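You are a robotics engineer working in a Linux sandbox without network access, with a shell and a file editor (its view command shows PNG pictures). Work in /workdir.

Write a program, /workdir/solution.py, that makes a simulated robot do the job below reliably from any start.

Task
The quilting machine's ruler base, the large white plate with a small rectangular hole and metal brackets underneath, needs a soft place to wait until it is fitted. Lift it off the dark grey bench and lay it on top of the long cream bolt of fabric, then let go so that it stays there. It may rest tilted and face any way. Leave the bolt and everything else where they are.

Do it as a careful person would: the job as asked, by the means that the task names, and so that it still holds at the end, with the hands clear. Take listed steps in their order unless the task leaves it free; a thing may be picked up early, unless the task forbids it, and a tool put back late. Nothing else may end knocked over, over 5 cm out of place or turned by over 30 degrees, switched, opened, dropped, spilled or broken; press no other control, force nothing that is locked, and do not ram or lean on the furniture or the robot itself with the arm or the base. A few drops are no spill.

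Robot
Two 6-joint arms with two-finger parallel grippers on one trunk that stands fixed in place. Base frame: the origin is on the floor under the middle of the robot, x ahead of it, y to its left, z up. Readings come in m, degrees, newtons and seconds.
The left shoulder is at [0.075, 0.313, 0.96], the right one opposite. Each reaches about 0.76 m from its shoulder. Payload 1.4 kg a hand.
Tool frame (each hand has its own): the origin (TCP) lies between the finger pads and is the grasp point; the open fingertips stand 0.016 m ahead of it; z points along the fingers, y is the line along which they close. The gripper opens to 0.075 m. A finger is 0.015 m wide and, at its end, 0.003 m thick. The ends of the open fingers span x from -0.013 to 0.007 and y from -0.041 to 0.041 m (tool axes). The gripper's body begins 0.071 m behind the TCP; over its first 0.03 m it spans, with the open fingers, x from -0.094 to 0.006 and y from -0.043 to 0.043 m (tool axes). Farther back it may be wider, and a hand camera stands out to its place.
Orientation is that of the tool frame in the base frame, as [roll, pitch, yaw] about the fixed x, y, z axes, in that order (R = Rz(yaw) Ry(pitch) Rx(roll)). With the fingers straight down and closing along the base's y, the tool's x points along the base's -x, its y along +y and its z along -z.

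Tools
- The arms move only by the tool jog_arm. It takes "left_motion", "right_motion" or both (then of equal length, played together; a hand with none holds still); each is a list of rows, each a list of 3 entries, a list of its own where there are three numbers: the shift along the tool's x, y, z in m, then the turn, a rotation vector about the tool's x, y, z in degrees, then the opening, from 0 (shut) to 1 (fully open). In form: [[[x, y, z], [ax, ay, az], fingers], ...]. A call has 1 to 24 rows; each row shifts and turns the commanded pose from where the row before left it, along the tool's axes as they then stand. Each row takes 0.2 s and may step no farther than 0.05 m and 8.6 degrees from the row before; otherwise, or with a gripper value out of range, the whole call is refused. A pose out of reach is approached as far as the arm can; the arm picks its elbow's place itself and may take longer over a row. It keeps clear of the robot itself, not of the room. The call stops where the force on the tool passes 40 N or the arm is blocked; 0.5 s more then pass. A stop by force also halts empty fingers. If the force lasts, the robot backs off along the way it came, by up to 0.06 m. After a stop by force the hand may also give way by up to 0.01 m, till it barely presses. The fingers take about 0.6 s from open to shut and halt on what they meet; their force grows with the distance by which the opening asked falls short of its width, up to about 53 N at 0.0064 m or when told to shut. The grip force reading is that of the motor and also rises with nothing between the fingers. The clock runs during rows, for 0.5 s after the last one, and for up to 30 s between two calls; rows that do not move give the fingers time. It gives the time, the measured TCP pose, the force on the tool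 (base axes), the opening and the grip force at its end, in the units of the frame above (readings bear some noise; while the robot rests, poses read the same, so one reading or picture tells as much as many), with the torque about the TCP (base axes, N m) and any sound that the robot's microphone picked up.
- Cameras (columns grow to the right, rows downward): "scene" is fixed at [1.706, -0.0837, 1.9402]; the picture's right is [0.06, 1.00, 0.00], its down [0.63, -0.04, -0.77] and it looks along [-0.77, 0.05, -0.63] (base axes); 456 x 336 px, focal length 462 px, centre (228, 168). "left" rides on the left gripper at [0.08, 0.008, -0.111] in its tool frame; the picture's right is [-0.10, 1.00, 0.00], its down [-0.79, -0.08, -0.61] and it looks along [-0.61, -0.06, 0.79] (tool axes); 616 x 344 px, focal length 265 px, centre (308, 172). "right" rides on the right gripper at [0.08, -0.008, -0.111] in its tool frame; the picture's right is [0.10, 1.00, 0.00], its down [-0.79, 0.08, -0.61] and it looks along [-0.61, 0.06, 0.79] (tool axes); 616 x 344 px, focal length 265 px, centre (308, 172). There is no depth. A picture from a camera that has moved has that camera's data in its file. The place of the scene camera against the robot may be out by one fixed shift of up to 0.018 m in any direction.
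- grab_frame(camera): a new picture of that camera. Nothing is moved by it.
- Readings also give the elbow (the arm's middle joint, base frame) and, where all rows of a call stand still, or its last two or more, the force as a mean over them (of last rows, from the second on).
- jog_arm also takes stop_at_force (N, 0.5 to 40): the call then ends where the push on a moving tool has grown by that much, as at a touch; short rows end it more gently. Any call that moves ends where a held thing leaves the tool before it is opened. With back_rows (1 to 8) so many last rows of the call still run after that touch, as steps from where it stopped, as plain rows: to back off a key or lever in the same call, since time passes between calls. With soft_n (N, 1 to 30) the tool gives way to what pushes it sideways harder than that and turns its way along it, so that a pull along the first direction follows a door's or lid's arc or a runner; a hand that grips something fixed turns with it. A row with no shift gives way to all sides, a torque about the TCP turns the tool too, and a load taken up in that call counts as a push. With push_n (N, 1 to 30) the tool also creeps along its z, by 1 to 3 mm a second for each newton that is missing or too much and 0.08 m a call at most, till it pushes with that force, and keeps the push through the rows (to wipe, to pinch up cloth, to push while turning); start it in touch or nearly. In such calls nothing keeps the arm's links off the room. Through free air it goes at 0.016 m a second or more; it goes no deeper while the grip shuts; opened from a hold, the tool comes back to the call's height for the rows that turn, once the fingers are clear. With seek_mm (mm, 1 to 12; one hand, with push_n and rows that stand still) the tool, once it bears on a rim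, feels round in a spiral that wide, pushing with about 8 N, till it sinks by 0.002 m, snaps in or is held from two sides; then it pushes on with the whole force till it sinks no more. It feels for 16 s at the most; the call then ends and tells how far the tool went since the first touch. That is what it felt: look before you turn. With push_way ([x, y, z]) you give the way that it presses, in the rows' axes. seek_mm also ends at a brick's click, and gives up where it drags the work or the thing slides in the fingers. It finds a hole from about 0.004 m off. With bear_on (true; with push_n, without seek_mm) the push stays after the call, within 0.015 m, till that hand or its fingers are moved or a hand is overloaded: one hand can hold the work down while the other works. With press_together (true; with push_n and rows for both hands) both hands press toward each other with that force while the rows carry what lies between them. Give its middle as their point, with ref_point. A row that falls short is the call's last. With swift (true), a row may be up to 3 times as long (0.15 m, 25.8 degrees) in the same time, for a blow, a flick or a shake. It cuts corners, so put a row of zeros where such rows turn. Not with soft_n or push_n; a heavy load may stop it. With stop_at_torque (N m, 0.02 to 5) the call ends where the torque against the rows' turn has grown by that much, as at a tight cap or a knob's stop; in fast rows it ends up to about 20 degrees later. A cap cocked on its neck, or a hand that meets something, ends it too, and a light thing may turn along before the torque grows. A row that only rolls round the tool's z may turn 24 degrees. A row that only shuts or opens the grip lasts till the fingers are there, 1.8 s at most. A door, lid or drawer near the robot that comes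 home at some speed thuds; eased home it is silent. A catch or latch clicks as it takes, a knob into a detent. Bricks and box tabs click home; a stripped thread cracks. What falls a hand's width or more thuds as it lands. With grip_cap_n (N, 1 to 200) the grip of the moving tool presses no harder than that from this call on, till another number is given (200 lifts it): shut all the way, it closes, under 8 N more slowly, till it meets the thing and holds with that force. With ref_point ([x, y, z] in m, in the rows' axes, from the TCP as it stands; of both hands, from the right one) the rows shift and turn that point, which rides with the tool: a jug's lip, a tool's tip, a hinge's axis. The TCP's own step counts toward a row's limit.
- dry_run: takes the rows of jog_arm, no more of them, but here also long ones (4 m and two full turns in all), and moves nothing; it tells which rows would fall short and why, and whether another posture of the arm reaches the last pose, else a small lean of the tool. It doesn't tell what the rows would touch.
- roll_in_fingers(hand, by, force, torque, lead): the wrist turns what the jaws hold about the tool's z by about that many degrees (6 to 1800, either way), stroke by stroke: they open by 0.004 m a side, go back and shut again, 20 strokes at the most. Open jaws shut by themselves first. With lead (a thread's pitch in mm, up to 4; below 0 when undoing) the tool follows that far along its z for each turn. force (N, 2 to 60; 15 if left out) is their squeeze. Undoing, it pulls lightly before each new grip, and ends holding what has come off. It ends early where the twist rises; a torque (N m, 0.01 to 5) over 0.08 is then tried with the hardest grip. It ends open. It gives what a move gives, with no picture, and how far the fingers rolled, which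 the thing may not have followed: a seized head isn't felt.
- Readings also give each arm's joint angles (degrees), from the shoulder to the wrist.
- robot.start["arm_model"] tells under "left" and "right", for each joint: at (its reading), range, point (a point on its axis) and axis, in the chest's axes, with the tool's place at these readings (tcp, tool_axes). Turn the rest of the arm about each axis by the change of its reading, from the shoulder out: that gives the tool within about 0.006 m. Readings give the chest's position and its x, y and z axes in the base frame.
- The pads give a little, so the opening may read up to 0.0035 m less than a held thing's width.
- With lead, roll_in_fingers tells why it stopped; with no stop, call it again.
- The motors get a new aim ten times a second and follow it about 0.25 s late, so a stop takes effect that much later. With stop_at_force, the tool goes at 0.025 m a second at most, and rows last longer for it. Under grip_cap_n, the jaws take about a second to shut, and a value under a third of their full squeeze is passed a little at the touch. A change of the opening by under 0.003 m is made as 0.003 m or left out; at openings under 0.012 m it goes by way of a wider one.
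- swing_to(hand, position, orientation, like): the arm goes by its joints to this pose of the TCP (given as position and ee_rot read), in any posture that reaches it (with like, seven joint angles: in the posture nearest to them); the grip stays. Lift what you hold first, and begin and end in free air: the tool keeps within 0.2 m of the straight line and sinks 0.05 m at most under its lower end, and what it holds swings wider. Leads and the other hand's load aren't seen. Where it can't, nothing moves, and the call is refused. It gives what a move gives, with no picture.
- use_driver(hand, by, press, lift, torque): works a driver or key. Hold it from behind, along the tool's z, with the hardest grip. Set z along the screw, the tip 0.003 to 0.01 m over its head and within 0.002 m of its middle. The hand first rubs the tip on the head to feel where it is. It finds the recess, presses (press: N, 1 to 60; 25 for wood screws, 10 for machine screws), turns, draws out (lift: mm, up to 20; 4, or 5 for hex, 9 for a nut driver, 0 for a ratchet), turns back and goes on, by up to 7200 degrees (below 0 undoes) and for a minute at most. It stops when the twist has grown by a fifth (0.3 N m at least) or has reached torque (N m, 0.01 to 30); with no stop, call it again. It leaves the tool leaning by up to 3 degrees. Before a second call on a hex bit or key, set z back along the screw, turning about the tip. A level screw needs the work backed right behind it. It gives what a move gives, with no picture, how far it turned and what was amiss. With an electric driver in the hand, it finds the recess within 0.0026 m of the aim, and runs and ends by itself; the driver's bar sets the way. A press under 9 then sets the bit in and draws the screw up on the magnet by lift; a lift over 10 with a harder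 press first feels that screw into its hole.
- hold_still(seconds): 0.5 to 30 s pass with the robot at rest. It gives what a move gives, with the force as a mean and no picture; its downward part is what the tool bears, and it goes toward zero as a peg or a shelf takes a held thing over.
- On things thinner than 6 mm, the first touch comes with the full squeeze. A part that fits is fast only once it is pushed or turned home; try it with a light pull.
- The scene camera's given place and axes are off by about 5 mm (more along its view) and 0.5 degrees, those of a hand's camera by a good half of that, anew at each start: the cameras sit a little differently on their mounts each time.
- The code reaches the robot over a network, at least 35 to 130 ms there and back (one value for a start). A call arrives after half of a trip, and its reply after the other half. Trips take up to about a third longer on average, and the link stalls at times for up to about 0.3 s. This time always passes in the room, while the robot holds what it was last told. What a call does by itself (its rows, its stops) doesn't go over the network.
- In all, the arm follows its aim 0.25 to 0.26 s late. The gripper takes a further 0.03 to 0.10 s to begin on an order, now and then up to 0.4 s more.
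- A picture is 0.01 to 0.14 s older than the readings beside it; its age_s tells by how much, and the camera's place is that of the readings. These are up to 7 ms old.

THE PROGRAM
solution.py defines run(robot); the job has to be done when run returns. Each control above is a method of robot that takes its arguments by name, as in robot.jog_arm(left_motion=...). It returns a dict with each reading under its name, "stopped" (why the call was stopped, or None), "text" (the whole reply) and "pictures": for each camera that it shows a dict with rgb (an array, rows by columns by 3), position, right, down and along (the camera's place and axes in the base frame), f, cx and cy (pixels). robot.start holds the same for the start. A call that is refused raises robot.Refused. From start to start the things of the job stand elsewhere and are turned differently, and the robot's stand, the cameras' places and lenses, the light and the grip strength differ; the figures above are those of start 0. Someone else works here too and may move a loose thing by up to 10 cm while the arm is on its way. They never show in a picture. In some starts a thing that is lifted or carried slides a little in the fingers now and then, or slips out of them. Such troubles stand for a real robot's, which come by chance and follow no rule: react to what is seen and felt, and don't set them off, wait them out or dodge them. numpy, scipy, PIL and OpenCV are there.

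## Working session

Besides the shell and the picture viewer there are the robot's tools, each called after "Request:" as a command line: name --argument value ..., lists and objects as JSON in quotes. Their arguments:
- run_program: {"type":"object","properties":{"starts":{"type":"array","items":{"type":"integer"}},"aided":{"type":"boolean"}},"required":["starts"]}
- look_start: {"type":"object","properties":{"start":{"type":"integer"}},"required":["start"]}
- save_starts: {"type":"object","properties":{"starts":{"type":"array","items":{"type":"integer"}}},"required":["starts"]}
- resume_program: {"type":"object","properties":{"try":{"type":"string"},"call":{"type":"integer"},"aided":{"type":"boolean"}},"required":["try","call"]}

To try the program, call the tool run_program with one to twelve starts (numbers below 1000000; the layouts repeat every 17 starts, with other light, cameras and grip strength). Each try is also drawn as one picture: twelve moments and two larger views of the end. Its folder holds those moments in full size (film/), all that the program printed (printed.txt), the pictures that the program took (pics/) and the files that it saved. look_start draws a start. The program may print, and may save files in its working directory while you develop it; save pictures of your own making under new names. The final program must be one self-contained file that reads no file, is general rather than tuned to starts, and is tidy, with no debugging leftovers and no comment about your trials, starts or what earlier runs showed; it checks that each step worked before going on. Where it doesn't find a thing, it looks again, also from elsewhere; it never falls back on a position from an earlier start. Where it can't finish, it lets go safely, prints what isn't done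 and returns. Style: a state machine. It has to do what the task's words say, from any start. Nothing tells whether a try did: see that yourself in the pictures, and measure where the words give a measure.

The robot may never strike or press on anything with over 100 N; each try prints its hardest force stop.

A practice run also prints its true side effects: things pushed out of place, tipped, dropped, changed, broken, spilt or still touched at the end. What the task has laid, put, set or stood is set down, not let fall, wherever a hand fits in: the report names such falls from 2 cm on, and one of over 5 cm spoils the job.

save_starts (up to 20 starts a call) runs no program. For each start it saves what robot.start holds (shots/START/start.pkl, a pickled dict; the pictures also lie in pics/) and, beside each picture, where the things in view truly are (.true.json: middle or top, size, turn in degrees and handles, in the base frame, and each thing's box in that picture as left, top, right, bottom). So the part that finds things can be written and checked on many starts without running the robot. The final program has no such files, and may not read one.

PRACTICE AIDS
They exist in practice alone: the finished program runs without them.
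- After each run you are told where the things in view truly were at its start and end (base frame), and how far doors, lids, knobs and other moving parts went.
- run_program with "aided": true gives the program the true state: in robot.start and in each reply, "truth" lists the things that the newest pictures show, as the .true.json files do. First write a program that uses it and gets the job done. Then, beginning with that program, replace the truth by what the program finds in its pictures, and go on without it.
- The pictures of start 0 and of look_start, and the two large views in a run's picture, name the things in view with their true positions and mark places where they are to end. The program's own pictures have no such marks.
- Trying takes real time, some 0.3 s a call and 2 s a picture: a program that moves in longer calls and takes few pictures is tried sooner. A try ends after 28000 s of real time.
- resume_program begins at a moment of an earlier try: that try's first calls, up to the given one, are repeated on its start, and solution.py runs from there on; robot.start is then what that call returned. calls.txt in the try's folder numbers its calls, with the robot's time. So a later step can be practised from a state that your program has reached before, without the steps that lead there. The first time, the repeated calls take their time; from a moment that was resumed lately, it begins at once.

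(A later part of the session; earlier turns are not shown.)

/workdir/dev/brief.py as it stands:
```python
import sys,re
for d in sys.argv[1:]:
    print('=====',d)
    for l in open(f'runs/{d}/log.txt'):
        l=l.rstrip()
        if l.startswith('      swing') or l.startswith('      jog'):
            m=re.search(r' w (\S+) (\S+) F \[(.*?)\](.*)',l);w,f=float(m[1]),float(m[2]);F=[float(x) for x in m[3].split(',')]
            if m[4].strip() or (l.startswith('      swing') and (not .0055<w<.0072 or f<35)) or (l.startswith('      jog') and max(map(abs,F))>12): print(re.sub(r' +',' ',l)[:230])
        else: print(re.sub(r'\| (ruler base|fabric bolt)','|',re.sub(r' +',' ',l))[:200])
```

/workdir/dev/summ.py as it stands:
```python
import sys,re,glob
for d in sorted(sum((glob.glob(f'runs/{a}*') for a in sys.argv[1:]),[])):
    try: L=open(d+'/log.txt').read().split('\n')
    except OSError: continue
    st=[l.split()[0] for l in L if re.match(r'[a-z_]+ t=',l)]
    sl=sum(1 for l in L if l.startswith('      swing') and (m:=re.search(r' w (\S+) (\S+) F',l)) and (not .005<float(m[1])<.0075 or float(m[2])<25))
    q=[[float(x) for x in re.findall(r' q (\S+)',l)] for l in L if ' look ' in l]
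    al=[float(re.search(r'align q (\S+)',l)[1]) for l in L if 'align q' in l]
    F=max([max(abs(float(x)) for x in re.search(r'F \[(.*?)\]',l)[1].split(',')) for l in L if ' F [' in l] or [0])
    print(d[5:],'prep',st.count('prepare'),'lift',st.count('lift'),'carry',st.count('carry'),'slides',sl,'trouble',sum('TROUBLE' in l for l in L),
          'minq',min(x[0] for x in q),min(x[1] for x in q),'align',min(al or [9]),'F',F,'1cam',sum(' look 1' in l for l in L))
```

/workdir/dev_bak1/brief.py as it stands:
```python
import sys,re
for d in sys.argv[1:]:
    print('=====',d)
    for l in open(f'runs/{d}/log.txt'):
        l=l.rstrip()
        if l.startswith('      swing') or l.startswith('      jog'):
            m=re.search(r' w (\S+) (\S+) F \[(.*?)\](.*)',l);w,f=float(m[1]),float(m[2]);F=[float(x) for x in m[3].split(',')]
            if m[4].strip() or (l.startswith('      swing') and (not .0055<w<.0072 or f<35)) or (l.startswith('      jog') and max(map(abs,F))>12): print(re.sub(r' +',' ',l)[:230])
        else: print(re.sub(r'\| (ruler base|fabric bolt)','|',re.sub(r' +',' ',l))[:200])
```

```bash
cd /workdir && python3 dev/summ.py 021; python3 dev/brief.py 021_start47 | grep -v search | head -30 | cut -c1-200;  grep -B5 -A8 TROUBLE runs/021_start47/log.txt | tr -s ' ' | cut -c1-200; python3 dev/brief.py 021_start51 021_start53 020_start38| grep -v search | cut -c1-170
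```

```text
021_start45 prep 1 lift 1 carry 5 slides 0 trouble 0 minq 1.0 0.67 align 0.3 F 14.9 1cam 1
021_start46 prep 1 lift 1 carry 4 slides 0 trouble 0 minq 1.0 0.57 align 0.34 F 16.1 1cam 1
021_start47 prep 2 lift 1 carry 4 slides 0 trouble 1 minq 0.81 0.29 align 0.43 F 15.2 1cam 1
021_start48 prep 1 lift 1 carry 4 slides 0 trouble 0 minq 0.92 0.42 align 0.28 F 14.6 1cam 1
021_start49 prep 1 lift 1 carry 6 slides 0 trouble 0 minq 0.95 0.27 align 0.41 F 14.5 1cam 1
021_start50 prep 1 lift 1 carry 4 slides 0 trouble 0 minq 1.0 0.34 align 0.0 F 15.4 1cam 1
021_start51 prep 1 lift 1 carry 5 slides 1 trouble 0 minq 1.0 0.38 align 0.25 F 15.5 1cam 1
021_start52 prep 1 lift 1 carry 4 slides 0 trouble 0 minq 1.0 0.4 align 0.02 F 14.7 1cam 1
021_start53 prep 1 lift 1 carry 6 slides 2 trouble 0 minq 1.0 0.4 align 0.0 F 18.6 1cam 1
021_start54 prep 1 lift 1 carry 4 slides 0 trouble 0 minq 1.0 0.44 align 0.28 F 15.7 1cam 1
021_start55 prep 1 lift 1 carry 5 slides 0 trouble 0 minq 0.64 0.26 align 0.48 F 15.7 1cam 1
021_start56 prep 1 lift 1 carry 5 slides 1 trouble 0 minq 1.0 0.53 align 0.26 F 16.8 1cam 1
===== 021_start47
survey t=0.0 cpu=0.6
 v1 look 1 | [0.595 0.244 1.012] yaw 3.0 tilt 25.2 q 0.81 d 0.17 | [ 0.731 -0.182 0.945] yaw -73.2 tilt 0.0 q 0.86 d 0.06
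prepare t=0.0 cpu=1.7
 plan left bolt=True cost 0.65 grip [-0.136 0.09 -0.004] hd -35.0 droop 0.0 roll -0.0 along -0.00 skew 10 goal [ 0.723 -0.185 1.057] yaw 6.8 tilt 25.2
approach t=6.4 cpu=2.9
 v2 align q 0.58 [-0. 0. 0.003] [ 0.8 -2.5 -1.3]
 v3 look 2 | [0.595 0.245 1.012] yaw 3.0 tilt 25.1 q 1.09 d 0.16 | [ 0.731 -0.182 0.945] yaw -73.2 tilt 0.0 q 0.96 d 0.21
 v4 align q 0.43 [ 0.008 -0.009 -0. ] [-1.1 2.8 1.2]
take t=13.0 cpu=3.7
 v5 look 2 | [0.595 0.245 1.012] yaw 3.0 tilt 25.1 q 1.09 d 0.16 | [ 0.731 -0.182 0.945] yaw -73.2 tilt 0.1 q 0.96 d 0.21
 v6 look 2 | [0.595 0.245 1.012] yaw 3.0 tilt 25.1 q 1.00 d 0.20 | [ 0.731 -0.182 0.945] yaw -73.2 tilt 0.1 q 0.98 d 0.20
 TROUBLE the fingers didn't shut on the plate
recover t=23.0 cpu=5.8
let_go t=23.0 cpu=5.8
survey t=27.6 cpu=5.8
 v7 look 2 | [0.595 0.244 1.012] yaw 3.1 tilt 25.1 q 1.09 d 0.16 | [ 0.731 -0.182 0.945] yaw -73.2 tilt 0.1 q 0.98 d 0.20
prepare t=27.6 cpu=6.3
 plan left bolt=True cost 0.65 grip [-0.136 0.09 -0.004] hd -35.0 droop 0.0 roll -0.0 along -0.00 skew 10 goal [ 0.723 -0.184 1.057] yaw 6.8 tilt 25.2
approach t=31.4 cpu=7.1
 v8 align q 0.70 [-0.001 -0.001 0.001] [ 0.4 1.6 -0.9]
 v9 look 2 | [0.595 0.244 1.012] yaw 3.1 tilt 25.1 q 1.12 d 0.18 | [ 0.731 -0.182 0.945] yaw -73.2 tilt 0.0 q 0.91 d 0.23
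 v10 align q 0.44 [ 0.003 0.003 -0.001] [-0.3 0.3 -0.2]
take t=33.9 cpu=8.2
 v11 look 2 | [0.595 0.244 1.013] yaw 3.2 tilt 25.1 q 1.12 d 0.19 | [ 0.731 -0.182 0.945] yaw -73.2 tilt 0.0 q 0.90 d 0.24
 v12 look 2 | [0.599 0.244 1.012] yaw 2.7 tilt 25.3 q 0.98 d 0.25 | [ 0.731 -0.182 0.945] yaw -73.2 tilt 0.0 q 0.90 d 0.24
lift t=45.2 cpu=10.8
carry t=52.5 cpu=10.8
 v13 look 2 | [0.6 0.247 1.08 ] yaw 3.6 tilt 26.3 q 1.27 d 0.08 | [ 0.729 -0.174 0.945] yaw -73.1 tilt 0.1 q 1.12 d 0.20
 plan left bolt=True cost 0.09 grip [-0.153 0.101 0.005] hd -34.6 droop 5.1 roll -3.3 along -0.00 skew 10 goal [ 0.721 -0.176 1.057] yaw 6.9 tilt 25.2
 jog_a l t 19.6 q [-28.3 -3.5 129.7 -13.4 33.9 47.7] off [ 0.3 0.5 -0.6 -0.8 0.1 0.1] e [-0.004 -0. -0.002] w 0.0599 0.1 F [-3.4, -0.3, -0.6] 
 search plate 33540 [0.595 0.245 1.012] yaw 3.0 tilt 25.2 q 1.00 d 0.20
 search bolt 1469 [ 0.731 -0.182 0.945] yaw -73.2 tilt 0.0 q 0.98 d 0.20
 v6 look 2 | [0.595 0.245 1.012] yaw 3.0 tilt 25.1 q 1.00 d 0.20 | [ 0.731 -0.182 0.945] yaw -73.2 tilt 0.1 q 0.98 d 0.20
 jog_a l t 23.0 q [-28.2 -3.2 129.2 -15. 32.8 48. ] off [ 0.2 0.2 -0.1 0.8 1.2 -0.2] e [-0.002 -0.001 0.004] w 0.0372 59.9 F [-1.5, -0.3, -1.3] 
 TROUBLE the fingers didn't shut on the plate
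recover t=23.0 cpu=5.8
let_go t=23.0 cpu=5.8
 jog_a l t 24.8 q [-28.2 -3. 129.2 -14.2 33.2 47.8] off [ 0.2 0. -0.1 -0. 0.8 0. ] e [-0.002 -0. 0. ] w 0.0602 0.0 F [-0.9, 0.4, -0.2] 
 jog_a l t 27.6 q [-45.6 -11.3 126.5 16.5 19.1 27.1] off [-0.1 -0.8 -0.4 0.2 -0.5 -0.1] e [ 0.001 0. -0.006] w 0.0602 0.0 F [0.9, -3.2, -3.3] 
survey t=27.6 cpu=5.8
 search bolt 1469 [ 0.731 -0.182 0.945] yaw -73.2 tilt 0.0 q 0.98 d 0.20
 v7 look 2 | [0.595 0.244 1.012] yaw 3.1 tilt 25.1 q 1.09 d 0.16 | [ 0.731 -0.182 0.945] yaw -73.2 tilt 0.1 q 0.98 d 0.20
prepare t=27.6 cpu=6.3
===== 021_start51
survey t=0.0 cpu=0.7
 v1 look 1 | [0.511 0.237 1.012] yaw 2.7 tilt 25.2 q 1.00 d 0.05 | [ 0.629 -0.132 0.945] yaw -27.1 tilt 0.1 q 0.99 d 0.05
prepare t=0.0 cpu=1.8
 plan left bolt=True cost 1.13 grip [-0.136 0.09 -0.004] hd -35.0 droop 0.0 roll -0.0 along -0.00 skew 30 goal [ 0.618 -0.154 1.057] yaw 32.9 tilt 25.2
approach t=6.2 cpu=2.7
 v2 align q 0.68 [-0.003 -0.002 0. ] [ 0. 0.4 -0.6]
 v3 look 2 | [0.511 0.239 1.012] yaw 2.9 tilt 25.2 q 1.34 d 0.03 | [ 0.63 -0.131 0.945] yaw -27.0 tilt 0.1 q 1.31 d 0.06
 v4 align q 0.25 [-0.005 0.007 0. ] [-0.6 -1.1 -0.6]
take t=11.3 cpu=3.5
 v5 look 2 | [0.511 0.239 1.012] yaw 2.9 tilt 25.2 q 1.34 d 0.03 | [ 0.63 -0.131 0.945] yaw -27.0 tilt 0.1 q 1.32 d 0.06
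 v6 look 2 | [0.511 0.239 1.012] yaw 2.9 tilt 25.2 q 1.31 d 0.03 | [ 0.63 -0.131 0.945] yaw -27.0 tilt 0.1 q 1.31 d 0.07
lift t=19.4 cpu=3.9
 swing l t 24.2 q [-30.8 -24.4 128.6 10. 32.2 46.8] off [-0.1 -1.6 -2.2 -6.3 -4.3 0.1] e [ 0.003 0.006 -0.037] w 0.0215 3.1 F [0.1, -0.7, -6.7]
carry t=25.2 cpu=3.9
 v7 look 2 | [0.5 0.212 1.061] yaw -5.9 tilt 28.8 q 1.20 d 0.06 | [ 0.63 -0.132 0.945] yaw -27.1 tilt 0.1 q 1.34 d 0.07
 plan left bolt=True cost 1.03 grip [-0.138 0.088 -0.008] hd -24.1 droop 2.7 roll 2.1 along 0.00 skew 35 goal [ 0.617 -0.156 1.057] yaw 27.9 tilt 25.2
carry t=29.4 cpu=4.1
 v8 look 2 | [0.499 0.21 1.096] yaw -6.4 tilt 25.3 q 1.21 d 0.04 | [ 0.63 -0.132 0.945] yaw -27.0 tilt 0.1 q 1.34 d 0.07
 plan left bolt=True cost 0.75 grip [-0.138 0.088 -0.01 ] hd -23.8 droop 2.5 roll 2.3 along -0.00 skew 35 goal [ 0.617 -0.156 1.057] yaw 28.0 tilt 25.2
carry t=42.3 cpu=4.3
 v9 look 2 | [0.558 0.114 1.077] yaw 4.9 tilt 25.9 q 1.31 d 0.06 | [ 0.63 -0.131 0.945] yaw -27.0 tilt 0.1 q 1.06 d 0.08
 plan left bolt=True cost 0.80 grip [-0.137 0.088 -0.006] hd -23.0 droop 3.7 roll 2.2 along -0.00 skew 35 goal [ 0.618 -0.156 1.057] yaw 28.0 tilt 25.2
carry t=54.4 cpu=4.5
 v10 look 2 | [ 0.601 -0.013 1.098] yaw 15.8 tilt 25.1 q 1.34 d 0.06 | [ 0.63 -0.131 0.945] yaw -27.0 tilt 0.1 q 0.75 d 0.08
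 plan left bolt=True cost 0.80 grip [-0.136 0.087 -0.008] hd -22.7 droop 3.0 roll 2.7 along 0.00 skew 35 goal [ 0.618 -0.156 1.057] yaw 28.0 tilt 25.2
carry t=67.7 cpu=4.7
 v11 look 2 | [ 0.615 -0.169 1.081] yaw 23.0 tilt 25.9 q 1.42 d 0.05 | [ 0.63 -0.13 0.945] yaw -27.3 tilt 0.1 q 0.38 d 0.17
 plan left bolt=True cost 1.49 grip [-0.137 0.089 -0.004] hd -17.2 droop 3.0 roll 2.5 along -0.00 skew 40 goal [ 0.616 -0.158 1.057] yaw 22.7 tilt 25.2
set_down t=67.7 cpu=4.8
 v12 look 2 | [ 0.611 -0.183 1.057] yaw 15.1 tilt 27.3 q 1.41 d 0.05 | [ 0.63 -0.132 0.945] yaw -27.0 tilt 0.1 q 0.45 d 0.13
let_go t=78.0 cpu=5.0
survey t=83.1 cpu=5.0
 v13 look 2 | [ 0.612 -0.182 1.055] yaw 15.2 tilt 26.4 q 1.49 d 0.02 | [ 0.629 -0.132 0.945] yaw -27.0 tilt 0.1 q 0.46 d 0.12
withdraw t=83.1 cpu=5.2
survey t=93.8 cpu=5.7
 v14 align q 0.29 [-0.001 0.001 -0. ] [ 0.9 -2.8 -3.7]
 v15 look 2 | [ 0.612 -0.182 1.055] yaw 15.2 tilt 26.4 q 1.49 d 0.02 | [ 0.629 -0.132 0.945] yaw -27.0 tilt 0.1 q 0.46 d 0.11
finish t=93.8 cpu=6.0
===== 021_start53
survey t=0.0 cpu=0.6
 v1 look 1 | [0.528 0.24 1.012] yaw 2.9 tilt 25.2 q 1.00 d 0.05 | [ 0.622 -0.191 0.945] yaw -17.6 tilt 0.1 q 0.97 d 0.06
prepare t=0.0 cpu=1.7
 plan left bolt=True cost 2.26 grip [-0.136 0.09 -0.004] hd -35.0 droop 0.0 roll -0.0 along -0.02 skew 45 goal [ 0.592 -0.217 1.057] yaw 27.4 tilt 25.2
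approach t=7.0 cpu=2.6
 v2 align q 0.87 [-0. 0. -0.004] [ 2.8 2.7 -1.1]
 v3 look 2 | [0.528 0.242 1.013] yaw 2.9 tilt 25.1 q 1.44 d 0.04 | [ 0.621 -0.189 0.945] yaw -17.8 tilt 0.1 q 1.20 d 0.10
 v4 align q 0.00 [0. 0. 0.] [ 2. -2. -2.]
 v5 align q 0.53 [-0.006 0.004 0.002] [ 1.7 -2.9 0.2]
take t=13.9 cpu=3.5
 v6 look 2 | [0.528 0.242 1.012] yaw 2.8 tilt 25.0 q 1.44 d 0.05 | [ 0.621 -0.189 0.945] yaw -17.7 tilt 0.1 q 1.20 d 0.10
 v7 look 2 | [0.527 0.242 1.013] yaw 2.8 tilt 25.1 q 1.33 d 0.09 | [ 0.621 -0.19 0.945] yaw -17.7 tilt 0.1 q 1.19 d 0.10
lift t=21.9 cpu=3.9
 swing l t 26.6 q [-30.6 -17.5 124.5 9.7 29.7 45. ] off [ 0.1 -2.2 -2.3 -5.5 -3.5 0.6] e [ 0.003 0.006 -0.039] w 0.0253 2.7 F [-0.7, -0.1, -7.4]
carry t=27.6 cpu=3.9
 v8 look 2 | [0.522 0.225 1.062] yaw -3.2 tilt 27.7 q 1.28 d 0.07 | [ 0.621 -0.19 0.945] yaw -17.7 tilt 0.1 q 1.19 d 0.11
 plan left bolt=True cost 1.55 grip [-0.134 0.087 -0.011] hd -28.8 droop 2.3 roll 0.9 along -0.02 skew 45 goal [ 0.591 -0.216 1.057] yaw 27.3 tilt 25.2
carry t=30.2 cpu=4.1
 v9 look 2 | [0.523 0.225 1.093] yaw -3.2 tilt 25.0 q 1.27 d 0.07 | [ 0.621 -0.189 0.945] yaw -17.7 tilt 0.1 q 1.20 d 0.10
 plan left bolt=True cost 1.53 grip [-0.134 0.088 -0.013] hd -28.5 droop 2.1 roll 1.0 along -0.02 skew 45 goal [ 0.592 -0.216 1.057] yaw 27.3 tilt 25.2
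 swing l t 31.2 q [-30. -20.7 128.4 -2.8 29.9 52.9] off [ 0. -2.3 -2. -7. -3.1 2. ] e [ 0.007 0.008 -0.041] w 0.027 3.5 F [1.1, 0.1, -9.4]
carry t=32.2 cpu=4.2
 v10 look 2 | [0.513 0.189 1.099] yaw -13.5 tilt 26.7 q 1.30 d 0.05 | [ 0.621 -0.189 0.945] yaw -17.7 tilt 0.1 q 1.19 d 0.11
 plan left bolt=True cost 2.71 grip [-0.144 0.088 -0.014] hd -18.9 droop 2.1 roll 1.2 along -0.00 skew 50 goal [ 0.61 -0.224 1.057] yaw 22.3 tilt 25.2
carry t=46.6 cpu=4.4
 v11 look 2 | [0.566 0.068 1.083] yaw -5.0 tilt 24.0 q 1.32 d 0.06 | [ 0.622 -0.189 0.945] yaw -17.9 tilt 0.1 q 1.02 d 0.13
 plan left bolt=True cost 2.81 grip [-0.145 0.09 -0.016] hd -15.3 droop 1.9 roll -0.1 along -0.06 skew -45 goal [ 0.554 -0.203 1.057] yaw -62.9 tilt 25.2
carry t=55.5 cpu=4.6
 v12 look 2 | [ 0.577 -0.066 1.092] yaw -34.1 tilt 25.7 q 1.36 d 0.07 | [ 0.623 -0.186 0.945] yaw -18.6 tilt 0.1 q 0.79 d 0.09
 plan left bolt=True cost 2.02 grip [-0.148 0.093 -0.014] hd -15.3 droop 1.6 roll 0.5 along -0.06 skew -45 goal [ 0.555 -0.199 1.057] yaw -63.6 tilt 25.2
carry t=71.5 cpu=4.8
 v13 look 2 | [ 0.554 -0.204 1.084] yaw -63.8 tilt 26.4 q 1.28 d 0.08 | [ 0.623 -0.188 0.945] yaw -18.5 tilt 0.0 q 0.40 d 0.14
 plan left bolt=True cost 2.12 grip [-0.152 0.099 -0.012] hd -15.1 droop 2.4 roll 1.6 along -0.06 skew -45 goal [ 0.556 -0.201 1.057] yaw -63.5 tilt 25.2
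set_down t=71.5 cpu=5.0
 v14 look 2 | [ 0.55 -0.204 1.059] yaw -65.0 tilt 24.6 q 1.22 d 0.08 | [ 0.622 -0.19 0.945] yaw -18.0 tilt 0.0 q 0.44 d 0.16
let_go t=80.2 cpu=5.1
survey t=85.2 cpu=5.1
 v15 look 2 | [ 0.55 -0.204 1.056] yaw -65.0 tilt 25.2 q 1.28 d 0.04 | [ 0.622 -0.191 0.945] yaw -18.0 tilt 0.0 q 0.46 d 0.14
withdraw t=85.2 cpu=5.3
survey t=92.2 cpu=5.8
 v16 align q 0.75 [-0.002 0. -0. ] [-2.7 -0.5 -0.8]
 v17 look 3 | [ 0.55 -0.204 1.056] yaw -65.1 tilt 25.2 q 1.64 d 0.08 | [ 0.623 -0.191 0.945] yaw -18.3 tilt 0.0 q 0.60 d 0.12
finish t=92.2 cpu=6.1
===== 020_start38
survey t=0.0 cpu=0.5
 truth | [0.529, 0.263, 0.974] yaw 2.0 tilt 25 | [0.592, -0.216, 0.967] yaw -156.0 tilt 0
 v1 look 1 | [0.537 0.243 1.012] yaw 2.3 tilt 25.3 q 0.99 d 0.05 | [ 0.607 -0.214 0.945] yaw 24.7 tilt 0.1 q 1.00 d 0.05
prepare t=0.0 cpu=1.5
 plan left bolt=True cost 1.10 grip [-0.135 0.058 -0.004] hd -15.0 droop 0.0 roll -0.0 along -0.02 skew -10 goal [ 0.592 -0.23 1.057] yaw -55.3 tilt 25.2
approach t=6.2 cpu=2.3
 truth | [0.529, 0.263, 0.974] yaw 2.0 tilt 25 | [0.592, -0.216, 0.967] yaw -156.0 tilt 0
 v2 align q 0.75 [ 0.002 -0.001 -0.001] [-2.3 -0.3 1.1]
 v3 look 2 | [0.535 0.242 1.012] yaw 2.5 tilt 25.2 q 1.32 d 0.06 | [ 0.602 -0.218 0.945] yaw 24.8 tilt 0.1 q 1.37 d 0.03
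 v4 align q 0.46 [-0.001 0.005 -0.006] [-3.5 6.9 -1.2]
take t=14.2 cpu=3.0
 truth | [0.529, 0.263, 0.974] yaw 2.0 tilt 25 | [0.592, -0.216, 0.967] yaw -156.0 tilt 0
 v5 look 2 | [0.535 0.242 1.013] yaw 2.6 tilt 25.1 q 1.32 d 0.06 | [ 0.603 -0.218 0.945] yaw 24.8 tilt 0.1 q 1.37 d 0.03
 truth | [0.54, 0.257, 0.974] yaw 0.0 tilt 26 | [0.592, -0.216, 0.967] yaw -156.0 tilt 0
 v6 look 2 | [0.545 0.236 1.012] yaw 0.3 tilt 25.5 q 1.18 d 0.13 | [ 0.603 -0.219 0.945] yaw 24.8 tilt 0.1 q 1.38 d 0.03
let_go t=20.1 cpu=3.2
survey t=24.7 cpu=3.2
 truth | [0.539, 0.257, 0.974] yaw 0.0 tilt 25 | [0.592, -0.216, 0.967] yaw -156.0 tilt 0
 v7 look 2 | [0.545 0.237 1.013] yaw 0.2 tilt 25.1 q 1.34 d 0.06 | [ 0.603 -0.218 0.945] yaw 24.8 tilt 0.1 q 1.35 d 0.04
prepare t=24.7 cpu=3.3
 plan left bolt=True cost 1.07 grip [-0.135 0.058 -0.004] hd -15.0 droop 0.0 roll -0.0 along -0.02 skew -10 goal [ 0.588 -0.234 1.057] yaw -55.2 tilt 25.2
approach t=26.8 cpu=4.0
 truth | [0.539, 0.257, 0.974] yaw 0.0 tilt 25 | [0.592, -0.216, 0.967] yaw -156.0 tilt 0
 v8 align q 0.83 [ 0.002 -0. -0.001] [0.2 0. 0.7]
 v9 look 2 | [0.545 0.236 1.013] yaw 0.2 tilt 25.2 q 1.41 d 0.04 | [ 0.603 -0.22 0.945] yaw 24.9 tilt 0.1 q 1.35 d 0.04
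 v10 align q 0.50 [ 0.005 0. -0.002] [ 0.4 -0.4 -0.3]
take t=29.9 cpu=4.8
 truth | [0.539, 0.257, 0.974] yaw 0.0 tilt 25 | [0.592, -0.216, 0.967] yaw -156.0 tilt 0
 v11 look 2 | [0.545 0.236 1.013] yaw 0.3 tilt 25.1 q 1.41 d 0.04 | [ 0.602 -0.22 0.945] yaw 24.9 tilt 0.1 q 1.35 d 0.04
 truth | [0.546, 0.254, 0.974] yaw -1.0 tilt 26 | [0.592, -0.216, 0.967] yaw -156.0 tilt 0
 v12 look 2 | [0.551 0.232 1.013] yaw -1.0 tilt 25.5 q 1.22 d 0.12 | [ 0.602 -0.22 0.945] yaw 24.9 tilt 0.1 q 1.35 d 0.04
lift t=38.0 cpu=5.1
carry t=48.2 cpu=5.1
 truth | [0.546, 0.255, 1.043] yaw -2.0 tilt 26 | [0.592, -0.216, 0.967] yaw -156.0 tilt 0
 v13 look 2 | [0.552 0.233 1.081] yaw -1.7 tilt 26.4 q 1.15 d 0.11 | [ 0.603 -0.219 0.945] yaw 24.8 tilt 0.1 q 1.32 d 0.05
 plan left bolt=True cost 0.06 grip [-0.147 0.063 0.021] hd -7.8 droop 6.7 roll -2.1 along -0.02 skew -10 goal [ 0.589 -0.235 1.057] yaw -55.2 tilt 25.2
carry t=54.9 cpu=5.3
 truth | [0.608, 0.131, 1.058] yaw -19.0 tilt 25 | [0.592, -0.216, 0.967] yaw -156.0 tilt 0
 v14 look 2 | [0.609 0.112 1.097] yaw -18.7 tilt 24.7 q 1.10 d 0.10 | [ 0.603 -0.219 0.945] yaw 24.8 tilt 0.1 q 1.17 d 0.07
 plan left bolt=True cost 0.05 grip [-0.148 0.053 0.024] hd -8.0 droop 6.9 roll -2.6 along -0.02 skew -10 goal [ 0.589 -0.235 1.057] yaw -55.2 tilt 25.2
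carry t=60.8 cpu=5.5
 truth | [0.63, -0.03, 1.057] yaw -37.0 tilt 25 | [0.592, -0.216, 0.967] yaw -156.0 tilt 0
 v15 look 2 | [ 0.629 -0.046 1.095] yaw -36.8 tilt 25.2 q 1.17 d 0.11 | [ 0.604 -0.219 0.945] yaw 24.7 tilt 0.1 q 0.72 d 0.09
 plan left bolt=True cost 0.06 grip [-0.147 0.046 0.028] hd -7.9 droop 6.9 roll -2.9 along -0.02 skew -10 goal [ 0.589 -0.235 1.057] yaw -55.3 tilt 25.2
carry t=69.2 cpu=5.7
 truth | [0.597, -0.214, 1.054] yaw -56.0 tilt 25 | [0.592, -0.216, 0.967] yaw -156.0 tilt 0
 v16 look 2 | [ 0.594 -0.227 1.091] yaw -55.3 tilt 24.9 q 1.00 d 0.18 | [ 0.607 -0.218 0.945] yaw 24.8 tilt 0.0 q 0.45 d 0.10
 plan left bolt=True cost 0.08 grip [-0.144 0.039 0.034] hd -7.7 droop 7.2 roll -3.4 along -0.02 skew -10 goal [ 0.592 -0.234 1.057] yaw -55.2 tilt 25.2
set_down t=69.2 cpu=6.2
 truth | [0.595, -0.221, 1.019] yaw -56.0 tilt 25 | [0.592, -0.216, 0.967] yaw -156.0 tilt 0
 v17 look 2 | [ 0.591 -0.233 1.056] yaw -56.2 tilt 25.2 q 1.07 d 0.15 | [ 0.606 -0.217 0.945] yaw 24.8 tilt 0.0 q 0.52 d 0.11
let_go t=77.6 cpu=6.7
survey t=83.0 cpu=6.7
 truth | [0.595, -0.221, 1.017] yaw -56.0 tilt 25 | [0.592, -0.216, 0.966] yaw -156.0 tilt 0
 v18 look 2 | [ 0.591 -0.234 1.053] yaw -56.1 tilt 25.3 q 1.35 d 0.06 | [ 0.607 -0.214 0.945] yaw 24.8 tilt 0.0 q 0.52 d 0.17
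withdraw t=83.0 cpu=6.8
survey t=92.9 cpu=7.4
 truth | [0.595, -0.221, 1.017] yaw -56.0 tilt 25 | [0.592, -0.216, 0.966] yaw -156.0 tilt 0
 v19 align q 0.84 [ 0.001 -0.002 -0.003] [ 3.4 -0.7 3.7]
 v20 look 3 | [ 0.591 -0.234 1.054] yaw -56.0 tilt 25.3 q 1.77 d 0.08 | [ 0.604 -0.215 0.945] yaw 24.8 tilt 0.0 q 0.74 d 0.10
finish t=92.9 cpu=7.7
```

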